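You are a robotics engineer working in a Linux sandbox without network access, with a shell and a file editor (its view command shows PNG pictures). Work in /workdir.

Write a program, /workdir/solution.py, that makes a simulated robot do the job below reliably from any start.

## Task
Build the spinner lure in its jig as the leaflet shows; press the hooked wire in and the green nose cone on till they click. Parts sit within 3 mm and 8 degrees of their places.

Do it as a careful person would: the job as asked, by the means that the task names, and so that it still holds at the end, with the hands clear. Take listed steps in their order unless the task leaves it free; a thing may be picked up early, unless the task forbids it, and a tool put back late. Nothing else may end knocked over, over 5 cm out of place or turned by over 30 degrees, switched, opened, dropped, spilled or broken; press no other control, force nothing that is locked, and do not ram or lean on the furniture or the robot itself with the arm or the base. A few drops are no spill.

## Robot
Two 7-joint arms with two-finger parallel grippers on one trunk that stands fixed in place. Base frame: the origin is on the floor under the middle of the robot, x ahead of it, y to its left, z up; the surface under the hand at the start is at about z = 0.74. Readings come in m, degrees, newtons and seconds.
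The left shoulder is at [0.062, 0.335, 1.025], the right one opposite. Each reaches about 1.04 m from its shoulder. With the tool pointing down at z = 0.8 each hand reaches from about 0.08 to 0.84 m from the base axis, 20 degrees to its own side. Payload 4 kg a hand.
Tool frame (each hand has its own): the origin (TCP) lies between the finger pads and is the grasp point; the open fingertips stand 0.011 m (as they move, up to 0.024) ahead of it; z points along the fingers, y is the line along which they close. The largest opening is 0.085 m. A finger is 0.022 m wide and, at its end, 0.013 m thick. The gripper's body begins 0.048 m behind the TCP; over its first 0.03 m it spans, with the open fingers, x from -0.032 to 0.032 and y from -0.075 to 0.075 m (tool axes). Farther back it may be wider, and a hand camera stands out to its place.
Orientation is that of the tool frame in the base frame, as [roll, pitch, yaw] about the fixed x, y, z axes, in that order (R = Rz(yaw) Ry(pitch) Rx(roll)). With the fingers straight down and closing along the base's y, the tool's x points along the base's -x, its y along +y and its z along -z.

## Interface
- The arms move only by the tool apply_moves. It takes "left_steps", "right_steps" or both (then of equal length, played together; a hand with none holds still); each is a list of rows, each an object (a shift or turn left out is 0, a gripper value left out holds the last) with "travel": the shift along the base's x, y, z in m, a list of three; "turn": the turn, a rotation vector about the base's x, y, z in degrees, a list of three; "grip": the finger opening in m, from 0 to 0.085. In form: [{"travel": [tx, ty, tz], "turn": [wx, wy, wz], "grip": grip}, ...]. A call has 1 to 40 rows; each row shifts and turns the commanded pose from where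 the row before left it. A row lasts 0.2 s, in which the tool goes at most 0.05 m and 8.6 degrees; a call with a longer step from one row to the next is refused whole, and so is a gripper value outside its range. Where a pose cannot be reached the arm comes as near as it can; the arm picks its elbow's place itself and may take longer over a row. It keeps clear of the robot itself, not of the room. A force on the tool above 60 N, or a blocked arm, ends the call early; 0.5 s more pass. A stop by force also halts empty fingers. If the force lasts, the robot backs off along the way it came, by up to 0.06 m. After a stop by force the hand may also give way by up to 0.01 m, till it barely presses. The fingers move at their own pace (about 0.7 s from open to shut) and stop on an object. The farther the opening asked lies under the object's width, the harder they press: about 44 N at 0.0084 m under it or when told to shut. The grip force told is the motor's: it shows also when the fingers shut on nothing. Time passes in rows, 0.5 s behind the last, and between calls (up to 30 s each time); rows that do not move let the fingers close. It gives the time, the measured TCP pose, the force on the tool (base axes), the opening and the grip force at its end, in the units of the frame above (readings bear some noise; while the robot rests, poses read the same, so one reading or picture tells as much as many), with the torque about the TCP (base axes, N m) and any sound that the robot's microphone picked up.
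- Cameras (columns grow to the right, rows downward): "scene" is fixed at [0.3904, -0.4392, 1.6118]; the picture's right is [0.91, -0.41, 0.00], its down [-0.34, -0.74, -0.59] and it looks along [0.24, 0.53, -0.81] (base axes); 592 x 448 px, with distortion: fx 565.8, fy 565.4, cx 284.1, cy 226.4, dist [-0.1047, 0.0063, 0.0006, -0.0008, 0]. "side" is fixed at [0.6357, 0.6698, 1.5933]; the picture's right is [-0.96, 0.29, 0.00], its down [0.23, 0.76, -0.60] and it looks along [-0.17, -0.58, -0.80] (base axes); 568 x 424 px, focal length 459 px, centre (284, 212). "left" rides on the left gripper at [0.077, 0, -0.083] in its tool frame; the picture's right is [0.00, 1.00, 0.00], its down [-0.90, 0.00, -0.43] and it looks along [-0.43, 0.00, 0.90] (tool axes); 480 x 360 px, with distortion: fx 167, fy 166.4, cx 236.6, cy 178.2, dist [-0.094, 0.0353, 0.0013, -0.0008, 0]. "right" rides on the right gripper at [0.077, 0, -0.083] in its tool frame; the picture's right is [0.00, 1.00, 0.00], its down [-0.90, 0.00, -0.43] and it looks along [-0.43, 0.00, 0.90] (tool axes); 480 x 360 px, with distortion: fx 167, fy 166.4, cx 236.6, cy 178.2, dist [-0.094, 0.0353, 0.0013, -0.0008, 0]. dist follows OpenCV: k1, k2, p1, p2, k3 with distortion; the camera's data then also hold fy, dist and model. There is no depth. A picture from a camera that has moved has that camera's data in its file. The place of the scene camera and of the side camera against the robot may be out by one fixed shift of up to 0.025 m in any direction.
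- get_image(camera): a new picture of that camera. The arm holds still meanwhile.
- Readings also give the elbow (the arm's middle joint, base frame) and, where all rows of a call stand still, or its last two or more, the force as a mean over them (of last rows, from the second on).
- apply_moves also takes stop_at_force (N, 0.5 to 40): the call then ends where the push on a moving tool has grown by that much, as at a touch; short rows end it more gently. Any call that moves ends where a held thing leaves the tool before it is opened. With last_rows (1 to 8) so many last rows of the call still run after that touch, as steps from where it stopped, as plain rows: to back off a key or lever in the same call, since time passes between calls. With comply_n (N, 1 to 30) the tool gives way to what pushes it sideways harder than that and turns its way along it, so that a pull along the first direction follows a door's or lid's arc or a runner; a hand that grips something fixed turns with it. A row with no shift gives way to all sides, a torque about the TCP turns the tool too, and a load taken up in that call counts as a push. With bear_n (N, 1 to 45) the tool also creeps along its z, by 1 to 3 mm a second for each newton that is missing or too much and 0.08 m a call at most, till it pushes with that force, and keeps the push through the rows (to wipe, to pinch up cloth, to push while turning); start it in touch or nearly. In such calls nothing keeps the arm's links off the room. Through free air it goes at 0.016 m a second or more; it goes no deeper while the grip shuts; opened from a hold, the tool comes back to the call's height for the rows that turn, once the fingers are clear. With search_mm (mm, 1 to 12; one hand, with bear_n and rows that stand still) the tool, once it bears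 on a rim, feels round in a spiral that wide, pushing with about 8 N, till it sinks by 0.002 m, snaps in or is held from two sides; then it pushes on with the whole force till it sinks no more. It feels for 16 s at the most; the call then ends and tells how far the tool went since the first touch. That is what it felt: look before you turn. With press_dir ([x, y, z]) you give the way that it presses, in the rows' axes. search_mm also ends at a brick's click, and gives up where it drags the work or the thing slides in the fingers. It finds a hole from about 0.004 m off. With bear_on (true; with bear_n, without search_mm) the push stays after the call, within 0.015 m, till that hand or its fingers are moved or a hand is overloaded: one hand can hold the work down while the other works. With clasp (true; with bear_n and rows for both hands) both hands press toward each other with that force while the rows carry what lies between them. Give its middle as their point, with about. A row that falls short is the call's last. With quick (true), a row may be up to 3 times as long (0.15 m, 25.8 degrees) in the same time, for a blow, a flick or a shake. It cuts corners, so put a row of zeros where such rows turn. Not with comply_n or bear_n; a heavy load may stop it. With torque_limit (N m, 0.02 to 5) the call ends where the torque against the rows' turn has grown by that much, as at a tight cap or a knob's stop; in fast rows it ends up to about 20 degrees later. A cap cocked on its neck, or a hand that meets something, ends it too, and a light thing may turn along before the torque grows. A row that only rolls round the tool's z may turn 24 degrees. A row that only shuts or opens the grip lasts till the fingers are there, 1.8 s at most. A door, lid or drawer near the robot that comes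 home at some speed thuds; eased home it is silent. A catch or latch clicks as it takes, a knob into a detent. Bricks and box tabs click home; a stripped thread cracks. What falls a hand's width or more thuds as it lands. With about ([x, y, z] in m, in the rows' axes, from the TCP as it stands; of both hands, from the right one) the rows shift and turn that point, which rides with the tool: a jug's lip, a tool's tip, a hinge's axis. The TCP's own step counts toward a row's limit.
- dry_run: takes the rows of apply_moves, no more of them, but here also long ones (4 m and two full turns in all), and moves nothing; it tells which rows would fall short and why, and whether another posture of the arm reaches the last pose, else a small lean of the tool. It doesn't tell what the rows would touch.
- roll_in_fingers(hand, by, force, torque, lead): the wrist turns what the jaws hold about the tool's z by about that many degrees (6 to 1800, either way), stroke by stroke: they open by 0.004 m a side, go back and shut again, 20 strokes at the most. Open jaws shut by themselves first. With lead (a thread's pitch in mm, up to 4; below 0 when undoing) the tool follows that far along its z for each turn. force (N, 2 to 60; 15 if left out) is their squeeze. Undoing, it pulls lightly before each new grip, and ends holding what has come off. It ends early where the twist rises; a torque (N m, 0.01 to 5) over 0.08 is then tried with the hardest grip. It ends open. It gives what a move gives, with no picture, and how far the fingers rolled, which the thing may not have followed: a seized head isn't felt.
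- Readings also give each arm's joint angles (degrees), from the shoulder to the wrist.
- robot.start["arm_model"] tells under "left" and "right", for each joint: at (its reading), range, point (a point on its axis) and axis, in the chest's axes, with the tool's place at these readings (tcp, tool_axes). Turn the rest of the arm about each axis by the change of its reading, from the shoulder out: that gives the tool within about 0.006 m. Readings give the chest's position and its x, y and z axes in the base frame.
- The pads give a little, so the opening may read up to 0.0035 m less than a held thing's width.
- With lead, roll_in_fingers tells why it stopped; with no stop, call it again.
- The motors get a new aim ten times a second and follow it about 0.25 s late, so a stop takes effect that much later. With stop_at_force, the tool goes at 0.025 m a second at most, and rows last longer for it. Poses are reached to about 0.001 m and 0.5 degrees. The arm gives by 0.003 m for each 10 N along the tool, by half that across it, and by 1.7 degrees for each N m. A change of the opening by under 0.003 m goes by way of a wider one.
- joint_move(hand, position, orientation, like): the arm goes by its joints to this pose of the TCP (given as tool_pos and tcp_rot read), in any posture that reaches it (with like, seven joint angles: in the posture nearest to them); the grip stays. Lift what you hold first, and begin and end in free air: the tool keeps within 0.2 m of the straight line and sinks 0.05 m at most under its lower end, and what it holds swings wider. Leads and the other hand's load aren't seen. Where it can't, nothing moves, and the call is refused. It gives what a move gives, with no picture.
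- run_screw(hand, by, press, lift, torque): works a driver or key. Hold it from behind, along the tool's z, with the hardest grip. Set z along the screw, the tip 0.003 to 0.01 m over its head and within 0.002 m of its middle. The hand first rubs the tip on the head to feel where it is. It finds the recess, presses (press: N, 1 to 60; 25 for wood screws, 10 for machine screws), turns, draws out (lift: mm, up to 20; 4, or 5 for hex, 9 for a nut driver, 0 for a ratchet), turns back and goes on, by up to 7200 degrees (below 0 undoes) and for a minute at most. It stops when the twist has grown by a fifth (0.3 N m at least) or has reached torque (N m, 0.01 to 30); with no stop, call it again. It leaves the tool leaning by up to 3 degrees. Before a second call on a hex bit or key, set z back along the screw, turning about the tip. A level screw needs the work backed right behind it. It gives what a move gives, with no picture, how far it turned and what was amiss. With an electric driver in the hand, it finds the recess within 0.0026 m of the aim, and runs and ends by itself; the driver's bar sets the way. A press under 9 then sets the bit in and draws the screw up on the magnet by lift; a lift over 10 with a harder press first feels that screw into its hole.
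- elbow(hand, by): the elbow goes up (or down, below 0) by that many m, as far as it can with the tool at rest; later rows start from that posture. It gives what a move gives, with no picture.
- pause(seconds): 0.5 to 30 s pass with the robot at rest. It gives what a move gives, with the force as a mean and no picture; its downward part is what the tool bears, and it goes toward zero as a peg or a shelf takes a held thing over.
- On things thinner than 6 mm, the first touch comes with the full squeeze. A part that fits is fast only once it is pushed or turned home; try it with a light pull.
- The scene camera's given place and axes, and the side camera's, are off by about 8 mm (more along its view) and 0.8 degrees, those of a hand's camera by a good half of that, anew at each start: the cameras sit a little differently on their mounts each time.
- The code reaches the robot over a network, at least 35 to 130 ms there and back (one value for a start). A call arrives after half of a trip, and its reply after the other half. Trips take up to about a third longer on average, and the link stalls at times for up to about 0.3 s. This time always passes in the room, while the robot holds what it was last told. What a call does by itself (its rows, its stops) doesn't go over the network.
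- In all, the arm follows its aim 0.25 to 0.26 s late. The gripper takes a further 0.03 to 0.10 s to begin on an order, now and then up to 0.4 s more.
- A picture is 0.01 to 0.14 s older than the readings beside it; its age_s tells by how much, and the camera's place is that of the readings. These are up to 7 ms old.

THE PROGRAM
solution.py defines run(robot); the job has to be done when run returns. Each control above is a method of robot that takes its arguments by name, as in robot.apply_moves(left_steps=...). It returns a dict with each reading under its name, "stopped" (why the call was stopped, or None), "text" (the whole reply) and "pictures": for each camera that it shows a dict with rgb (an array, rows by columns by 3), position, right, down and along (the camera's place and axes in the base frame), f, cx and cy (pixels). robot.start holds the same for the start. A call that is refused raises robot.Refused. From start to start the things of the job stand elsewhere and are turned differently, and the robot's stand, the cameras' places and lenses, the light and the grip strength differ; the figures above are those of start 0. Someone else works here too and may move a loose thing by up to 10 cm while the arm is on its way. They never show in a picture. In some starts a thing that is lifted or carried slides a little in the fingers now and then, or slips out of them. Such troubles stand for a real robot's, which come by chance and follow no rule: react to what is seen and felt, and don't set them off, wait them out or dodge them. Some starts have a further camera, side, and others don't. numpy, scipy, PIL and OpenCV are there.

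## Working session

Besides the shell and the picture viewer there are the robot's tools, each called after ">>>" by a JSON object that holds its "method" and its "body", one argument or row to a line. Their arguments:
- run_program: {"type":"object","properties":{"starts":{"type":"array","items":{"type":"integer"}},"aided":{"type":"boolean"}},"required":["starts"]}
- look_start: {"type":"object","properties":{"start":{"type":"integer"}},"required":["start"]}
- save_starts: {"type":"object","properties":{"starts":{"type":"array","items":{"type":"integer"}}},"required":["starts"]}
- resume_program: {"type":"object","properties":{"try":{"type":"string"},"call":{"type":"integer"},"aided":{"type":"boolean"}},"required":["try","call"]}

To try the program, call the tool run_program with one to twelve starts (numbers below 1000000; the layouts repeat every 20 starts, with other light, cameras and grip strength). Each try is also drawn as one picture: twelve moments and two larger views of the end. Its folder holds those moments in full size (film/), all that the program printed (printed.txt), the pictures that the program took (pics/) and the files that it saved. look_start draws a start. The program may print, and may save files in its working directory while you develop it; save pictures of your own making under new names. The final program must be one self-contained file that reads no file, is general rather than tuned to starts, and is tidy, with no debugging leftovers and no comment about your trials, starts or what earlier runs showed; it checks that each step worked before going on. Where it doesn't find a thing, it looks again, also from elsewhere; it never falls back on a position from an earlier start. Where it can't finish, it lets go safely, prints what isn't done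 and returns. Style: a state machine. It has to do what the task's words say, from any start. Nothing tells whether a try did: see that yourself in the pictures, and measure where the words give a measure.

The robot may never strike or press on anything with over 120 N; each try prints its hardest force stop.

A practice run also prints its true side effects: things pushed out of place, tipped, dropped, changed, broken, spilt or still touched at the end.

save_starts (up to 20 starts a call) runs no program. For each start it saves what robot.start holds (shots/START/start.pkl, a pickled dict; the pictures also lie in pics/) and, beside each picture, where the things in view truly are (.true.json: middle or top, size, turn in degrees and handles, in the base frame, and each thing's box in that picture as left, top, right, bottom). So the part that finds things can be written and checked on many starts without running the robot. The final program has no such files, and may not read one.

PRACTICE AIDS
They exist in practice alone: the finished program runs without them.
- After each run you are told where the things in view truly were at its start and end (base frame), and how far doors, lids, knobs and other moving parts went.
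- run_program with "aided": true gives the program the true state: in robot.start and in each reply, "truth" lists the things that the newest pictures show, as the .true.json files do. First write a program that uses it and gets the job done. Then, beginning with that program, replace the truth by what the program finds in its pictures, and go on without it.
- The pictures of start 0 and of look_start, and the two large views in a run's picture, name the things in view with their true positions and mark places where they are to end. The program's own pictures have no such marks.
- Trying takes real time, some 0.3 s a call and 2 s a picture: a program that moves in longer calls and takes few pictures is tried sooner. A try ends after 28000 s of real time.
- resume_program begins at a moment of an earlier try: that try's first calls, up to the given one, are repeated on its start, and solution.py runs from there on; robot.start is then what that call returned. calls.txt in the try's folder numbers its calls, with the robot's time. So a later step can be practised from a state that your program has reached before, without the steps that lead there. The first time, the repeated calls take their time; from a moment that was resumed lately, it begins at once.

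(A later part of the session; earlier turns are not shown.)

```bash
cd /workdir/dev; wc -l *.py; cat build.sh; cat a_base.py b_motion.py
```

```text
   121 a_base.py
   365 b_motion.py
   200 c_view.py
   183 d_fixed.py
    28 e1.py
    30 e2.py
    19 e3.py
    24 e4.py
    66 e5.py
    47 e6.py
    19 e7.py
   166 e_wire.py
   138 f_parts.py
   115 g_propeller.py
    69 k_grasp.py
   187 l_things.py
    14 mont.py
    59 off.py
   107 xdev.py
    72 xlib.py
  2029 total
cd /workdir/dev; cat [a-w]_*.py "$@" > ../solution.py; python3 -m py_compile ../solution.py
import copy
import itertools

import numpy as np
import cv2
from scipy import ndimage
from scipy.optimize import least_squares
from scipy.spatial.transform import Rotation

MM = 0.001
EX, EY, UP = np.eye(3)


class Trouble(Exception):
    """A step did not work; the state machine decides how to go on."""


class NoWay(Trouble):
    """An arm has no free way to a pose, and has not moved."""


# ------------------------------------------------------------------ geometry

def unit(v):
    v = np.asarray(v, float)
    return v / np.maximum(np.linalg.norm(v, axis=-1, keepdims=True), 1e-12)


def norm(v):
    return np.linalg.norm(v, axis=-1)


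def turn(axis, degrees):
    return Rotation.from_rotvec(unit(axis) * np.radians(degrees)).as_matrix()


def rotvec(v):
    return cv2.Rodrigues(np.asarray(v, float))[0]


def turn_between(start, end):
    """The rotation vector, in degrees, that takes one orientation to another."""
    return Rotation.from_matrix(end @ start.T).as_rotvec(degrees=True)


def angle(a, b):
    return np.degrees(np.arccos(np.clip(np.sum(unit(a) * unit(b), -1), -1, 1)))


def swing(a, b):
    """The smallest rotation that takes direction a to direction b."""
    axis = np.cross(a, b)
    return turn(axis if norm(axis) > 1e-9 else across(a), angle(a, b))


def across(v):
    return unit(np.cross(v, EX if abs(unit(v)[0]) < 0.8 else EY))


def level(heading):
    return np.array([np.cos(np.radians(heading)), np.sin(np.radians(heading)), 0.0])


def bearing(heading, slant):
    """The direction that leans from straight up toward a heading."""
    return level(heading) * np.sin(np.radians(slant)) + UP * np.cos(np.radians(slant))


def heading_of(v):
    return np.degrees(np.arctan2(v[1], v[0]))


def frame(z, x):
    """Axes with this z, and with x as near as may be to the one given."""
    z = unit(z)
    y = unit(np.cross(z, x))
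    return np.column_stack([np.cross(y, z), y, z])


def leaning(heading, tilt):
    """Tool axes with the fingers leaning toward a heading and the camera on that side."""
    return turn(UP, heading) @ turn(EY, -tilt) @ np.diag([1.0, -1.0, -1.0])


class Pose:
    def __init__(self, p, R=None):
        self.p = np.array(p, float)
        self.R = np.eye(3) if R is None else np.array(R, float)

    def __matmul__(self, other):
        return Pose(self.out(other.p), self.R @ other.R)

    def inv(self):
        return Pose(-self.p @ self.R, self.R.T)

    def out(self, points):
        return np.asarray(points) @ self.R.T + self.p

    def into(self, points):
        return (np.asarray(points) - self.p) @ self.R

    def moved(self, shift):
        return Pose(self.p + shift, self.R)

    def nudged(self, step):
        """Shifted and turned about its own origin, both along the outer axes."""
        return Pose(self.p + step[:3], rotvec(step[3:6]) @ self.R)

    @property
    def x(self):
        return self.R[:, 0]

    @property
    def y(self):
        return self.R[:, 1]

    @property
    def z(self):
        return self.R[:, 2]


# ---------------------------------------------------------------- kinematics

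WIDEST = 0.085
LENS, LENS_DIP = Pose([0.077, 0, -0.083], frame([-0.43, 0, 0.903], EY)), 25.5
HAND_BALLS = np.array(
    [[0, y, -0.05, 0.027] for y in (-0.05, 0.05)]
    + [[0, y, -0.072, 0.036] for y in (-0.02, 0.02)]
    + [[0, 0, z, 0.047] for z in (-0.11, -0.15, -0.19, -0.23, -0.27)]
    + [[0.079, 0, -0.092, 0.024], [0.055, 0, -0.115, 0.018], [-0.058, 0, -0.10, 0.025]]
    + [[0.058, y, -0.165, 0.028] for y in (-0.028, 0.028)])


def tip_reach(gap):
    """How far the fingertips stand ahead of the TCP at an opening."""
    return np.interp(gap, [0, 0.02, 0.04, 0.06, 0.085], [0.024, 0.0235, 0.022, 0.0185, 0.011])


def hand_balls(gap):
    """Balls (x, y, z, radius) in the tool frame that cover the hand, the first four its fingers' ends."""
    fingers = [[0, side * (gap / 2 + out), tip_reach(gap) - back, radius]
               for back, out, radius in ((0.009, 0.005, 0.012), (0.027, 0.006, 0.013), (0.052, 0.012, 0.018))
               for side in (-1, 1)]
    return np.vstack([fingers, HAND_BALLS])


def finger_boxes(gap):
    """The middles of both fingers' ends in the tool frame, and their half size."""
    return (np.array([[0, side * (gap / 2 + 0.0065), tip_reach(gap) - 0.02] for side in (-1, 1)]),
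            np.array([0.011, 0.0065, 0.02]))


def spin(axis, angles):
    """Rotations by many angles (radians) about one axis."""
    k = np.cross(np.eye(3), axis)
    angles = np.asarray(angles)[..., None, None]
    return np.eye(3) + np.sin(angles) * k + (1 - np.cos(angles)) * (k @ k)


def zyz(R, sign):
    return (np.arctan2(sign * R[..., 1, 2], sign * R[..., 0, 2]),
            sign * np.arccos(np.clip(R[..., 2, 2], -1, 1)),
            np.arctan2(sign * R[..., 2, 1], -sign * R[..., 2, 0]))


class Kinematics:
    """One arm: where its links are at given joint angles, and which angles reach a pose."""

    def __init__(self, model, chest):
        self.at = np.array(model["at"])
        self.low, self.high = np.array(model["range"]).T
        self.points = chest.out(model["point"])
        self.axes = unit(np.array(model["axis"]) @ chest.R.T)
        x, _, z = np.array(model["tool_axes"])
        self.tool = chest @ Pose(model["tcp"], frame(z, x))
        points, axes, tcp, R = (a[0] for a in self.forward(np.zeros(7)))
        self.signs = np.sign([a[2] if i % 2 == 0 else a[1] for i, a in enumerate(axes)])
        self.shoulder = np.array([*points[0, :2], points[1, 2]])
        self.upper, self.fore, self.hand = np.diff([*points[[1, 3, 5], 2], tcp[2]])
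        self.upright = R

    def forward(self, q):
        q = np.atleast_2d(q)
        R, p = np.tile(np.eye(3), (len(q), 1, 1)), np.zeros((len(q), 3))
        points, axes = [], []
        for point, axis, change in zip(self.points, self.axes, np.radians(q - self.at).T):
            points.append(R @ point + p)
            axes.append(R @ axis)
            R = R @ spin(axis, change)
            p = points[-1] - R @ point
        return np.stack(points, 1), np.stack(axes, 1), R @ self.tool.p + p, R @ self.tool.R

    def pose(self, q):
        _, _, p, R = self.forward(q)
        return Pose(p[0], R[0])

    def balls(self, q, carried):
        """Balls that cover the arm and what it carries, for each row of joint angles."""
        points, _, p, R = self.forward(q)
        links = [points[:, a] + t * (points[:, a + 2] - points[:, a])
                 for a in (1, 3) for t in (0.2, 0.4, 0.6, 0.8, 1.0)]
        centres = np.concatenate([p[:, None] + carried[:, :3] @ R.transpose(0, 2, 1), np.stack(links, 1)], 1)
        return centres, np.r_[carried[:, 3], np.full(len(links), 0.06)]

    def postures(self, pose):
        """Joint angles that about reach a pose, with a cost for each, the easiest first."""
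        reach = pose.p - self.hand * pose.z - self.shoulder
        length = norm(reach)
        bend = (length ** 2 - self.upper ** 2 - self.fore ** 2) / (2 * self.upper * self.fore)
        if not -0.75 < bend < 0.92:
            return np.zeros((0, 7)), np.zeros(0)
        bend = np.arccos(bend)
        swivel = np.arange(-80.0, 81.0, 8.0)
        along = (self.upper ** 2 - self.fore ** 2 + length ** 2) / (2 * length)
        raised = spin(unit(reach), np.radians(swivel)) @ frame(reach, UP)[:, 0]
        elbow = along * unit(reach) + np.sqrt(self.upper ** 2 - along ** 2) * raised
        hinge = unit(np.cross(elbow, reach))
        upper = np.stack([np.cross(hinge, unit(elbow)), hinge, unit(elbow)], -1)
        wrist = (upper @ spin(EY, bend)).transpose(0, 2, 1) @ pose.R @ self.upright.T
        q = np.vstack([np.stack([*zyz(upper, 1), np.full(len(swivel), bend), *zyz(wrist, sign)], -1)
                       for sign in (1, -1)])
        q = np.degrees(q) * self.signs
        margin = np.minimum(q - self.low, self.high - q)
        outward = -20 * np.sign(self.shoulder[1])
        cost = (np.sum(np.clip(1 - margin / 35, 0, None) ** 2, 1) * 3
                + 3 * np.clip(1 - np.abs(q[:, 5]) / 35, 0, None) ** 2
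                + 2 * np.clip(1 - np.abs(q[:, 1]) / 20, 0, None) ** 2
                + ((np.tile(swivel, 2) - outward) / 60) ** 2)
        order = [i for i in np.argsort(cost) if margin[i].min() > 7]
        return q[order], cost[order]

    def refined(self, q, pose):
        """The joint angles near q that reach the pose exactly, or None."""
        q = np.array(q, float)
        for _ in range(12):
            points, axes, p, R = (a[0] for a in self.forward(q))
            error = np.r_[pose.p - p, 0.3 * np.radians(turn_between(R, pose.R))]
            if norm(error) < 0.3 * MM:
                return q if np.all((q > self.low + 3) & (q < self.high - 3)) else None
            J = np.vstack([np.cross(axes, p - points).T, 0.3 * axes.T])
            q += np.degrees(J.T @ np.linalg.solve(J @ J.T + 1e-4 * np.eye(6), error))
        return None


# ------------------------------------------------------------------ obstacles

def box_distance(local, half):
    over = np.abs(local) - half
    return norm(np.maximum(over, 0)) + np.minimum(over.max(-1), 0)


def behind_box(eye, points, pose, half):
    """Which points a box hides from an eye."""
    start, way = pose.into(eye), (points - eye) @ pose.R + 1e-9
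    ends = (-half - start) / way, (half - start) / way
    return np.maximum(np.minimum(*ends).max(-1), 0) < np.minimum(np.maximum(*ends).min(-1), 1)


def balls_at(pose, balls):
    return np.column_stack([pose.out(balls[:, :3]), balls[:, 3]])


class Room:
    """What the arms have to keep clear of: the table, and boxes that stand on it."""

    def __init__(self, table_z):
        self.table_z = table_z
        self.boxes, self.screens = {}, {}

    def put(self, name, pose, size):
        self.boxes[name] = (pose, np.asarray(size) / 2)

    def distance(self, points, skip=()):
        least = points[..., 2] - self.table_z
        for name, (pose, half) in self.boxes.items():
            if name not in skip:
                least = np.minimum(least, box_distance(pose.into(points), half))
        return least

    def screen(self, name, pose, size):
        self.put(name, pose, size)
        self.screens[name] = self.boxes[name]


# --------------------------------------------------------------------- motion

class Arm:
    """One arm with its gripper: planned moves, straight moves and the latest readings."""

    def __init__(self, robot, side, room):
        start = robot.start
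        self.robot, self.side, self.room, self.other = robot, side, room, None
        chest = Pose(start["chest position"], np.array(start["chest axes"]).T)
        self.kin = Kinematics(start["arm_model"][side], chest)
        self.thing, self.held = None, None
        self.lens, self.open_view = LENS, None
        self.read(start)
        self.aim = self.pose

    def read(self, reply):
        side = self.side
        self.reply = reply
        self.pose = Pose(reply[side + "_tool_pos"],
                         Rotation.from_euler("xyz", reply[side + "_tcp_rot"], degrees=True).as_matrix())
        self.q = np.array(reply[side + "_joint angles"])
        self.gap = reply[side + "_finger_gap"]
        self.force = np.array(reply[side + "_wrist_force"])
        return reply

    def hold(self, thing, pose):
        """Note that the hand has a thing, which is now at this pose."""
        self.thing, self.held = thing, self.pose.inv() @ pose

    @property
    def load(self):
        """Where the held thing is."""
        return self.pose @ self.held

    def tool_for(self, pose):
        """The tool's pose that puts the held thing at a pose."""
        return pose @ self.held.inv()

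    def balls(self, q, gap=None):
        carried = [] if self.thing is None else [balls_at(self.held, self.thing.balls[::3])]
        return self.kin.balls(q, np.vstack([hand_balls(self.gap if gap is None else gap), *carried]))

    def shape(self):
        """Balls that cover this arm where it now is, and boxes for its fingers' ends."""
        centres, radii = self.kin.balls(self.q, hand_balls(self.gap)[4:])
        middles, half = finger_boxes(self.gap)
        return (np.column_stack([centres[0] + self.pose.p - self.kin.pose(self.q).p, radii]),
                [(self.pose @ Pose(middle), half + 1.2 * MM) for middle in middles])

    def clearance(self, q, gap=None, reaching=False):
        """The room left round the arm at each row of joint angles; reaching, it may go in among the parts."""
        centres, radii = self.balls(q, gap)
        others, other_radii = self.other.balls(self.other.q)
        to_arm = (norm(centres[:, :, None] - others[0]) - other_radii).min(-1) - 0.01
        to_post = norm(centres[..., :2] - [-0.02, 0]) - 0.06
        to_room = self.room.distance(centres, ("parts",) if reaching else ())
        return (np.minimum(to_room, np.minimum(to_arm, to_post)) - radii)[:, 4 * reaching:].min(-1)

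    def posture(self, pose, margin=0.008, near=None, gap=None):
        """The easiest free posture for a pose, and its cost; (None, inf) where there is none."""
        options, costs = self.kin.postures(pose)
        if near is not None and len(options):
            costs = costs + norm(options - near) / 120
        for i in np.argsort(costs)[:12]:
            q = self.kin.refined(options[i], pose)
            if q is not None and self.clearance(q, gap=gap)[0] > margin:
                return q, costs[i]
        return None, np.inf

    def way_is_free(self, start, end):
        steps = np.linspace(0, 1, 3 + int(np.abs(end - start).max() / 2))
        q = start + steps[:, None] * (end - start)
        free = self.clearance(q)
        tcp = self.kin.forward(q)[2]
        needed = np.minimum(free[0] + 0.1 * norm(tcp - tcp[0]), free[-1] + 0.1 * norm(tcp - tcp[-1])) - 0.003
        return bool(np.all(free > np.minimum(needed, 0.025)))

    def route(self, goal):
        """Joint angles to pass through on a free way to the goal."""
        if self.way_is_free(self.q, goal):
            return [goal]

        def raised(q, rise):
            pose = self.kin.pose(q)
            inward = unit((self.kin.shoulder - pose.p) * [1, 1, 0])
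            return self.kin.refined(q, pose.moved(rise * (UP + 0.4 * inward)))

        for rise in (0.04, 0.08, 0.14, 0.22):
            first, last = raised(self.q, rise), raised(goal, rise)
            for stops in ([raised((self.q + goal) / 2, rise)], [first], [last], [first, last]):
                if all(q is not None for q in stops) and self.route_is_free([*stops, goal]):
                    return [*stops, goal]
        random = np.random.default_rng(0)
        ends = [raised(q, 0.08) for q in (self.q, goal)]
        first, last = ([] if q is None else [q] for q in ends)
        for _ in range(150):
            via = self.q + random.uniform(0.2, 0.8) * (goal - self.q) + random.normal(0, 25, 7)
            via = np.clip(via, self.kin.low + 15, self.kin.high - 15)
            if self.clearance(via)[0] > 0.03 and self.route_is_free([*first, via, *last, goal]):
                return [*first, via, *last, goal]
        raise NoWay(f"the {self.side} arm has no free way")

    def route_is_free(self, stops):
        return all(self.way_is_free(a, b) for a, b in zip([self.q, *stops], stops))

    def go(self, pose, q=None):
        """Go to a pose by the joints, along a way that is free."""
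        if q is None:
            q, _ = self.posture(pose, near=self.q)
        if q is None:
            raise NoWay(f"the {self.side} arm does not reach {np.round(pose.p, 3)}")
        stops = self.route(q)
        for stop in stops:
            self.joint_leg(stop, pose if stop is stops[-1] else self.kin.pose(stop))

    def joint_leg(self, q, pose, depth=0):
        """One joint move, halved where the tool would stray far from a straight line."""
        tcp = self.kin.forward(self.q + np.linspace(0, 1, 9)[:, None] * (q - self.q))[2]
        strays = norm(tcp - np.linspace(tcp[0], tcp[-1], 9)).max() > 0.15
        sinks = tcp[:, 2].min() < min(tcp[0, 2], tcp[-1, 2]) - 0.035
        if depth >= 3 or not (strays or sinks):
            try:
                reply = self.read(self.robot.joint_move(
                    hand=self.side, position=pose.p.tolist(), like=q.tolist(),
                    orientation=Rotation.from_matrix(pose.R).as_euler("xyz", degrees=True).tolist()))
                self.aim = self.pose if reply["stopped"] else pose
                if norm(self.pose.p - pose.p) > 0.01:
                    raise Trouble(f"the {self.side} arm was stopped: {reply['stopped']}")
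                return
            except self.robot.Refused as refusal:
                if depth >= 3:
                    raise Trouble(f"the {self.side} arm's move was refused: {refusal}")
        middle = (self.q + q) / 2
        self.joint_leg(middle, self.kin.pose(middle), depth + 1)
        self.joint_leg(q, pose, depth + 1)

    def rows(self, rows, **options):
        return self.read(self.robot.apply_moves(**{self.side + "_steps": rows}, **options))

    def line(self, pose, step=0.03, **options):
        """Go straight to a pose. Tells whether the move was stopped on the way."""
        shift, rotation = pose.p - self.aim.p, turn_between(self.aim.R, pose.R)
        count = int(min(40, max(1, np.ceil(norm(shift) / step), np.ceil(norm(rotation) / 6))))
        reply = self.rows([{"travel": (shift / count).tolist(), "turn": (rotation / count).tolist()}] * count,
                          **options)
        arrived = not reply["stopped"] and norm(self.pose.p - pose.p) < 0.012
        self.aim = pose if arrived else self.pose
        return not arrived

    def shift(self, by, step=0.03, **options):
        return self.line(self.aim.moved(by), step, **options)

    def settle(self, pose, within=0.4 * MM, tries=4):
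        """Correct the aim till the tool is measured to be at a pose."""
        for _ in range(tries):
            rotation = turn_between(self.pose.R, pose.R)
            if norm(pose.p - self.pose.p) < within and norm(rotation) < 0.6:
                return
            self.line(self.aim.nudged([*(pose.p - self.pose.p), *np.radians(rotation) * (norm(rotation) > 0.3)]))

    def grip(self, opening):
        self.rows([{"grip": float(np.clip(opening, 0, WIDEST))}])

    def release(self, opening):
        self.grip(opening)
        self.thing = None

    def look(self):
        view = View(self.robot.get_image(camera=self.side)["pictures"][self.side], self)
        if self.open_view is None:
            self.open_view = view
        return view

    def look_at(self, points, distances, headings, slants, rises=(5, 18, -8)):
        """A list with a picture of some points, empty where the arm can take none.

        The camera looks toward a heading, a slant off straight down, and has the first point
        a rise above the picture's middle. What is listed first is preferred.
        """
        if self.gap < WIDEST - 0.004:
            self.grip(WIDEST)
        points, options = np.atleast_2d(points), []
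        for ranked in itertools.product(*map(enumerate, (distances, headings, slants, rises))):
            ranks, (distance, heading, slant, rise) = zip(*ranked)
            axes = leaning(heading, slant + LENS_DIP - rise)
            tool = Pose(points[0] + distance * bearing(heading + 180, slant) - axes @ self.lens.p, axes)
            if self.room.distance(tool.p) > 0.02 and self.open_view.from_tool(tool).sees(points, 8).all():
                postures, costs = self.kin.postures(tool)
                if len(costs):
                    options.append(((costs + norm(postures - self.q) / 120).min()
                                    + np.dot(ranks, [1, 0.5 * (len(headings) < 9), 0.8, 0.2]), tool))
        for _, tool in sorted(options, key=lambda option: option[0])[:40]:
            q, _ = self.posture(tool, 0.01, self.q)
            if q is not None:
                try:
                    self.go(tool, q)
                except NoWay:
                    continue
                return [self.look()]
        return []
```

```bash
cd /workdir/dev; cat c_view.py d_fixed.py
```

```text
# -------------------------------------------------------------------- cameras

class View:
    """A picture with its camera's model. A hand's camera sits where its arm's lens says."""

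    def __init__(self, picture, arm=None):
        self.rgb = picture["rgb"].astype(np.float32)
        self.focal = np.array([picture["f"], picture.get("fy", picture["f"])])
        self.centre = np.array([picture["cx"], picture["cy"]]) - 0.5
        self.dist = np.array(picture.get("dist", np.zeros(5)), float)
        self.given = Pose(picture["position"], frame(picture["along"], picture["right"]))
        self.arm, self.free, self.maps = arm, (None, None), {}
        if arm is not None:
            self.tool, self.gap = arm.pose, arm.gap
            self.other_arm = arm.other.shape()

    @property
    def camera(self):
        return self.given if self.arm is None else self.tool @ self.arm.lens

    def from_tool(self, tool):
        """What this camera would have in view with the tool elsewhere."""
        self.open_room()
        view = copy.copy(self)
        view.tool, view.other_arm = tool, self.arm.other.shape()
        return view

    def distorted(self, xy):
        k1, k2, p1, p2, k3 = self.dist
        x, y = xy[..., 0], xy[..., 1]
        r = x * x + y * y
        gain = 1 + r * (k1 + r * (k2 + r * k3))
        return np.stack([x * gain + 2 * p1 * x * y + p2 * (r + 2 * x * x),
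                         y * gain + p1 * (r + 2 * y * y) + 2 * p2 * x * y], -1)

    def project(self, points, camera=None):
        local = (camera or self.camera).into(points)
        xy = local[..., :2] / np.maximum(local[..., 2:], 1e-4)
        return self.distorted(np.clip(xy, -2.2, 2.2)) * self.focal + self.centre

    def rays(self, pixels):
        target = (np.asarray(pixels, float) - self.centre) / self.focal
        xy = target.copy()
        for _ in range(12):
            xy += 0.8 * (target - self.distorted(xy))
        return unit(np.concatenate([xy, np.ones_like(xy[..., :1])], -1) @ self.camera.R.T)

    def on_plane(self, pixels, z):
        rays, origin = self.rays(pixels), self.camera.p
        return origin + rays * (z - origin[2]) / np.minimum(rays[..., 2:], -1e-6)

    def hand_mask(self):
        """The pixels that the camera's own hand covers."""
        half, tip = self.gap / 2, tip_reach(self.gap)
        pieces = [[(0.038, y, z) for y in (-0.04, 0.04) for z in (-0.052, -0.085)]]
        for s in (-1, 1):
            pieces.append([(x, s * (half + y), tip - z) for x in (-0.011, 0.011) for y in (0, 0.008) for z in (0, 0.04)]
                          + [(x, s * (half + 0.015), tip - 0.03) for x in (-0.009, 0.009)])
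            pieces.append([(x, s * (half + y), tip - z) for x in (-0.014, 0.019)
                           for y, z in ((0.002, 0.04), (0.014, 0.035), (0.03, 0.05))]
                          + [(0.02, s * y, -0.07) for y in (0.004, 0.05)] + [(0.0, s * 0.075, -0.06)])
        mask = np.zeros(self.rgb.shape[:2], np.uint8)
        for piece in pieces:
            corners = self.project(np.array(piece), self.arm.lens)
            cv2.fillConvexPoly(mask, cv2.convexHull(np.round(corners).astype(np.int32)), 1)
        return mask

    def open_room(self):
        """For each pixel, how far off the camera's own hand and the picture's border are."""
        if self.free[0] is not self.arm.lens:
            hidden = self.hand_mask()
            hidden[0], hidden[-1], hidden[:, 0], hidden[:, -1] = 1, 1, 1, 1
            self.free = (self.arm.lens, cv2.distanceTransform(1 - hidden, cv2.DIST_L2, 3))
        return self.free[1]

    def sees(self, points, margin=3, solid=True):
        """Which points are in the picture, not behind its hand, nor (if solid) the other arm or a leaflet."""
        local = self.camera.into(points)
        ahead = (local[..., 2] > 0.02) & (norm(local[..., :2]) < 2.1 * local[..., 2])
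        clear = ahead & (sample(self.open_room(), self.project(points)) > margin)
        if solid and clear.any():
            balls, fingers = self.other_arm
            spots, centres = local[clear], self.camera.into(balls[:, :3])
            nearest = unit(spots) @ centres.T
            along = np.clip(nearest, 0, norm(spots)[:, None])
            hidden = np.any(np.sum(centres ** 2, 1) - 2 * along * nearest + along ** 2 < balls[:, 3] ** 2, -1)
            for box in (*fingers, *self.arm.room.screens.values()):
                hidden |= behind_box(self.camera.p, points[clear], *box)
            clear[clear.copy()] = ~hidden
        return clear

    def scale(self, points):
        """Pixels to the metre at these points."""
        return self.focal[0] / np.maximum(self.camera.into(points)[..., 2], 0.02)

    def map(self, maker):
        """A map that is worked out from this picture, once."""
        if maker not in self.maps:
            self.maps[maker] = maker(self.rgb).astype(np.float32)
        return self.maps[maker]


def sample(image, pixels):
    """The picture's values at any places, between its pixels too."""
    flat = np.asarray(pixels, np.float32).reshape(-1, 2)
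    if len(flat) == 0:
        return np.zeros((*np.shape(pixels)[:-1], *image.shape[2:]), np.float32)
    padded = np.resize(flat, (-(-len(flat) // 512), 512, 2))
    values = cv2.remap(image, padded, None, cv2.INTER_LINEAR, borderMode=cv2.BORDER_REPLICATE)
    return values.reshape(-1, *image.shape[2:])[:len(flat)].reshape(*np.shape(pixels)[:-1], *image.shape[2:])


def outline_normals(view, points, tangents, outward):
    """An outline's pixels, and the outward normals there, in a picture."""
    pixels = view.project(points)
    normals = unit(view.project(points + 1e-4 * tangents) - pixels)[:, ::-1] * [1, -1]
    side = np.sum(normals * (view.project(points + 1e-4 * outward) - pixels), 1)
    return pixels, normals * np.where(side < 0, -1, 1)[:, None]


def profiles(image, pixels, normals, reach):
    """The picture along each normal in half pixels, smoothed a little along the outline."""
    steps = np.arange(-reach, reach + 0.01, 0.5)
    lines = pixels[:, None] + steps[:, None] * normals[:, None]
    sideways = normals[:, None, ::-1] * [0.7, -0.7]
    return steps, np.mean([sample(image, lines + k * sideways) for k in (-1, 0, 1)], 0)


def peaks(steps, scores):
    """Where each row of scores is highest, between the steps too, and how high it is."""
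    best = np.clip(scores.argmax(1), 1, scores.shape[1] - 2)
    a, b, c = (scores[np.arange(len(best)), best + k] for k in (-1, 0, 1))
    shift = np.clip(0.5 * (a - c) / np.minimum(a - 2 * b + c, -1e-9), -1, 1)
    return steps[best] + shift * (steps[1] - steps[0]), b


def falling_edges(image, pixels, normals, reach):
    """The places near an outline where a picture falls most steeply outward, and by how much."""
    steps, values = profiles(image, pixels, normals, reach + 1.5)
    fall = values[:, :-6] + values[:, 1:-5] + values[:, 2:-4] - values[:, 4:-2] - values[:, 5:-1] - values[:, 6:]
    offsets, strength = peaks(steps[3:-3], fall / 3)
    return pixels + offsets[:, None] * normals, strength


def blur(image, sigma):
    return cv2.GaussianBlur(image, (0, 0), sigma)


def climb(score, pose, spread, rounds=12, count=250):
    """Search round a pose, along and about its own axes, for the one that scores best."""
    random = np.random.default_rng(1)
    mean, cover = np.zeros(6), np.diag(np.square(spread))
    best = (-np.inf, pose)
    for _ in range(rounds):
        steps = random.multivariate_normal(mean, cover, count)
        steps[0] = mean
        places, axes = pose.out(steps[:, :3]), pose.R @ Rotation.from_rotvec(steps[:, 3:]).as_matrix()
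        scores = score(places, axes)
        top = np.argsort(-scores)[:count // 8]
        if scores[top[0]] > best[0]:
            best = (scores[top[0]], Pose(places[top[0]], axes[top[0]]))
        mean = steps[top].mean(0)
        cover = 0.3 * cover + 0.8 * np.cov(steps[top].T)
    return best


def placed(points, places, axes):
    """Model points at many poses."""
    return places[:, None] + points @ axes.transpose(0, 2, 1)


def fit(views, pose, match, reaches, slack, start=None):
    """Move a model till its points lie on the marks that match() finds for them in the pictures.

    match(view, pose, reach) gives model points, their marks, the normals there and weights.
    slack is how far the model may well be off the pose, along and about its own axes.
    Gives the pose, and the weight of the marks that agree with it in each picture.
    """
    start = pose.inv() @ (start or pose)
    x = np.r_[start.p, Rotation.from_matrix(start.R).as_rotvec()]

    def moved(x):
        return pose @ Pose(x[:3], rotvec(x[3:]))

    def misfit(x):
        return [np.sum((view.project(moved(x).out(points)) - marks) * normals, 1)
                for view, (points, marks, normals, _) in zip(views, found)]

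    for reach in reaches:
        found = [match(view, moved(x), reach) for view in views]
        weights = np.concatenate([f[3] for f in found])
        for width in np.array([1.0, 0.5, 0.3, 0.25]) * max(reach, 1.6):
            error = np.concatenate(misfit(x))
            J = np.column_stack([np.concatenate(misfit(x + 1e-5 * e)) - error for e in np.eye(6)]) / 1e-5
            trust = weights / (1 + (error / width) ** 2) ** 2
            prior = 1 / np.square(slack)
            x = x - np.linalg.solve(J.T @ (J * trust[:, None]) + np.diag(prior), J.T @ (trust * error) + prior * x)
    return moved(x), np.array([np.sum(f[3] * (np.abs(error) < 0.9)) for f, error in zip(found, misfit(x))])


# ------------------------------------- the board, the jig and the leaflets
# The board's and the jig's frames lie in their tops, with y along their length.
# A leaflet's frame lies in the middle of its foot, with x pointing to its back.

BOARD_SIZE = np.array([0.22, 0.32, 0.009])
PLATE_SIZE, JIG_HEIGHT = np.array([0.09, 0.12, 0.0144]), 0.052
LEAFLET_SIZE, LEAFLET_LEAN = np.array([0.17, 0.42, 0.30]), turn(EY, 28)


def warmth(rgb):
    return (rgb[..., 0] - rgb[..., 2]) / (rgb.sum(-1) + 20)


def lightness(rgb):
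    return np.log((blur(rgb.min(-1), 0.7) + 5) / (np.median(rgb.min(-1)) + 5))


def level_grid(low, high, z, step):
    x, y = np.meshgrid(np.arange(low[0], high[0], step), np.arange(low[1], high[1], step), indexing="ij")
    return np.stack([x, y, np.full(x.shape, z)], -1)


def mosaic(views, maker, grid, least=0.3):
    """The mean of a map over the pictures that see each point of a grid; near pictures count more."""
    total, count = 0, 0
    for view in views:
        seen = view.sees(grid, 5) * np.clip(view.scale(grid) / 800, 0, 1) ** 2
        total, count = total + seen * sample(view.map(maker), view.project(grid)), count + seen
    return (total / (count + least)).astype(np.float32)


def summits(image, apart, count):
    """Rows and columns of the highest local peaks."""
    places = np.argwhere((image == ndimage.maximum_filter(image, 2 * apart + 1)) & (image > 0))
    return places[np.argsort(-image[tuple(places.T)])[:count]]


def rectangle(size, count):
    """Points round a level rectangle, with their tangents and outward normals."""
    spread = np.linspace(-0.47, 0.47, count)[:, None]
    sides = [(EX, EY), (EY, EX), (-EX, EY), (-EY, EX)]
    points = np.vstack([(out / 2 + spread * along) * [*size[:2], 0] for out, along in sides])
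    return points, np.repeat([s[1] for s in sides], count, 0), np.repeat([s[0] for s in sides], count, 0)


def find_edges(image, grid, sides, headings, count):
    """Poses, the best first, at which a mosaic falls outward over all the sides (points, normals) of a shape."""
    step = grid[1, 0, 0] - grid[0, 0, 0]
    half = int(max(norm(points).max() for points, _ in sides) / step) + 5

    def fall(points, outward, R):
        kernel = np.zeros((2 * half + 1, 2 * half + 1), np.float32)
        for offset in (-3, -2, -1, 1, 2, 3):
            cells = np.round((points / step + offset * outward) @ R.T).astype(int) + half
            np.add.at(kernel, (cells[:, 0], cells[:, 1]), -np.sign(offset) / (3 * len(points)))
        return cv2.filter2D(image, -1, kernel)

    scores = np.array([np.min([fall(*side, turn(UP, heading)) for side in sides], 0) for heading in headings])
    return [(Pose(grid[row, column], turn(UP, headings[scores[:, row, column].argmax()])), scores[:, row, column].max())
            for row, column in summits(scores.max(0), half // 2, count)]


def find_rectangles(image, grid, size, count):
    points, _, outward = rectangle(size, 30)
    return find_edges(image, grid, list(zip(np.split(points, 4), np.split(outward, 4))), range(-90, 90, 5), count)


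def find_board(views, table_z):
    """The top of the wooden board that has the size of the lure's parts board, or None."""
    grid = level_grid((0.05, -0.9), (1.0, 0.9), table_z + BOARD_SIZE[2], 0.005)
    found = find_rectangles(mosaic(views, warmth, grid, 0.01), grid, BOARD_SIZE, 1)
    return found[0][0] if found and found[0][1] > 0.05 else None


def calibrate(arm, views, board):
    """Fit the board's top and the lens's place on the hand to the board's edges in several views."""
    points, tangents, outward = rectangle(BOARD_SIZE, 40)
    prior = np.r_[np.full(3, 0.006), np.full(3, 0.012), 0.1]

    def model(x):
        return board.nudged([*x[:3], 0, 0, x[3]]), LENS.nudged(x[4:10])

    x = np.zeros(11)
    for reach in (12, 8, 4, 2.5, 2):
        top, arm.lens = model(x)
        found = []
        for view in views:
            spots, out = top.out(points), outward @ top.R.T
            keep = np.flatnonzero(view.sees(spots, 3 + int(reach)) & (np.sum((view.camera.p - spots) * out, 1) < 0.01))
            if len(keep):
                pixels, normals = outline_normals(view, spots[keep], tangents[keep] @ top.R.T, out[keep])
                edges, strength = falling_edges(view.rgb[..., 0] - view.rgb[..., 2], pixels, normals, reach)
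                good = strength > 0.4 * np.median(strength)
                found.append((view, keep[good], edges[good], normals[good]))

        def misfit(x):
            top, lens = model(x)
            return np.concatenate([np.sum((view.project(top.out(points[keep]), view.tool @ lens) - edges) * normals, 1)
                                   + x[10] for view, keep, edges, normals in found] + [0.3 * x[4:] / prior])

        x = least_squares(misfit, x, loss="cauchy", f_scale=max(0.3, reach / 8), x_scale=1e-3, max_nfev=25).x
    top, arm.lens = model(x)
    return top, np.median(np.abs(misfit(x)))


def shade(rgb):
    return -rgb.mean(-1)


def match_plate(view, jig, reach):
    """The outline of the jig's dark plate: its top's far edges and its foot's near ones."""
    points, tangents, outward = rectangle(PLATE_SIZE, 20)
    eye = jig.into(view.camera.p)
    near = np.sum((eye - points) * outward, 1) > 0
    points = points + np.outer(np.where(near, 0.003, PLATE_SIZE[2]) - JIG_HEIGHT, UP)
    crossings = points + (eye - points) * (np.linspace(-0.035, 0, 8)[:, None, None] - points[:, 2:]) / (eye[2] - points[:, 2:])
    keep = view.sees(jig.out(points), 3 + reach) & ~np.all(np.abs(crossings[..., :2]) < [0.014, 0.029], -1).any(0)
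    pixels, normals = outline_normals(view, jig.out(points[keep]), tangents[keep] @ jig.R.T, outward[keep] @ jig.R.T)
    edges, strength = falling_edges(view.map(shade), pixels, normals, reach)
    contrast = strength / (10 - sample(view.map(shade), edges))
    return points[keep], edges, normals, np.clip(contrast / 0.15 - 0.4, 0, 1) * np.where(near[keep], 0.4, 1)


def fit_jig(views, jig, slack=0.003):
    """The jig's pose near a guess, and how much of its outline the pictures show there."""
    reaches = (8, 4, 2, 1.5) if slack > 0.004 else (4, 2, 1.5)
    jig, agreeing = fit(views, jig, match_plate, reaches, [slack, slack, 1e-4, 1e-5, 1e-5, 15 * slack])
    return jig, agreeing.sum() / 40


def find_jig(views, table_z):
    """The jig's pose, or None."""
    grid = level_grid((0.1, -0.7), (0.9, 0.7), table_z + 0.008, 0.004)
    found = find_rectangles(-mosaic(views, lightness, grid, 0.01), grid, PLATE_SIZE, 3)
    fits = [fit_jig(views, pose.moved((JIG_HEIGHT - 0.008) * UP), 0.008) for pose, score in found if score > 0.12]
    jig, seen = max(fits, key=lambda result: result[1], default=(None, 0))
    return jig if seen > 0.8 else None


def find_leaflets(views, table_z):
    """The poses of the leaflets that stand on the table, facing the robot."""
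    _, width, height = LEAFLET_SIZE
    face = LEAFLET_LEAN[:, 2]
    foot = np.outer(np.linspace(-0.48, 0.48, 24), width * EY)
    flank = np.outer(np.linspace(0.03, 0.6, 6), height * face)
    points = np.vstack([foot, flank + width / 2 * EY, flank - width / 2 * EY])
    inside = points + 0.008 * np.repeat([face, -EY, EY], [24, 6, 6], 0)
    outside = points + 0.010 * np.repeat([-EX, EY, -EY], [24, 6, 6], 0)
    grid = level_grid((0.3, -1.1), (1.15, 0.8), table_z, 0.006)
    leaflets = []
    for seed, _ in find_edges(mosaic(views, lightness, grid, 0.01), grid, [(foot, -EX)], range(-44, 45, 4), 8):
        seen = np.array([view.sees(seed.out(points), 6) for view in views])
        seen = seen / np.maximum(seen.sum(0), 1)

        def score(places, axes):
            falls = sum(weight * np.clip(sample(view.map(lightness), view.project(placed(inside, places, axes)))
                                         - sample(view.map(lightness), view.project(placed(outside, places, axes))),
                                         -0.6, 0.6) for view, weight in zip(views, seen))
            return np.sqrt(np.clip(falls[:, :24].mean(1), 0, 1) * np.clip(falls[:, 24:].mean(1) + 0.02, 0, 1))

        best, pose = climb(score, seed, [0.008, 0.05, 0, 0, 0, 0.04], 8, 160)
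        leaflets.append((best, pose))
    kept = []
    for best, pose in sorted(leaflets, key=lambda result: -result[0]):
        if best > 0.2 and all(norm(pose.p - other.p) > 0.3 for other in kept):
            kept.append(pose); pose.score=best
    return kept


class Ground:
    """The stretch of table round the parts board and the jig, where loose parts may lie."""

    def __init__(self, board, table_z):
        self.board, self.table_z = board, table_z

    def grid(self, height, step=0.002):
        return level_grid(self.board.p[:2] - [0.27, 0.33], self.board.p[:2] + 0.3, self.table_z + height, step)

    def height(self, points):
        on_board = np.all(np.abs(self.board.into(points)[..., :2]) < BOARD_SIZE[:2] / 2, -1)
        return self.table_z + BOARD_SIZE[2] * on_board
```

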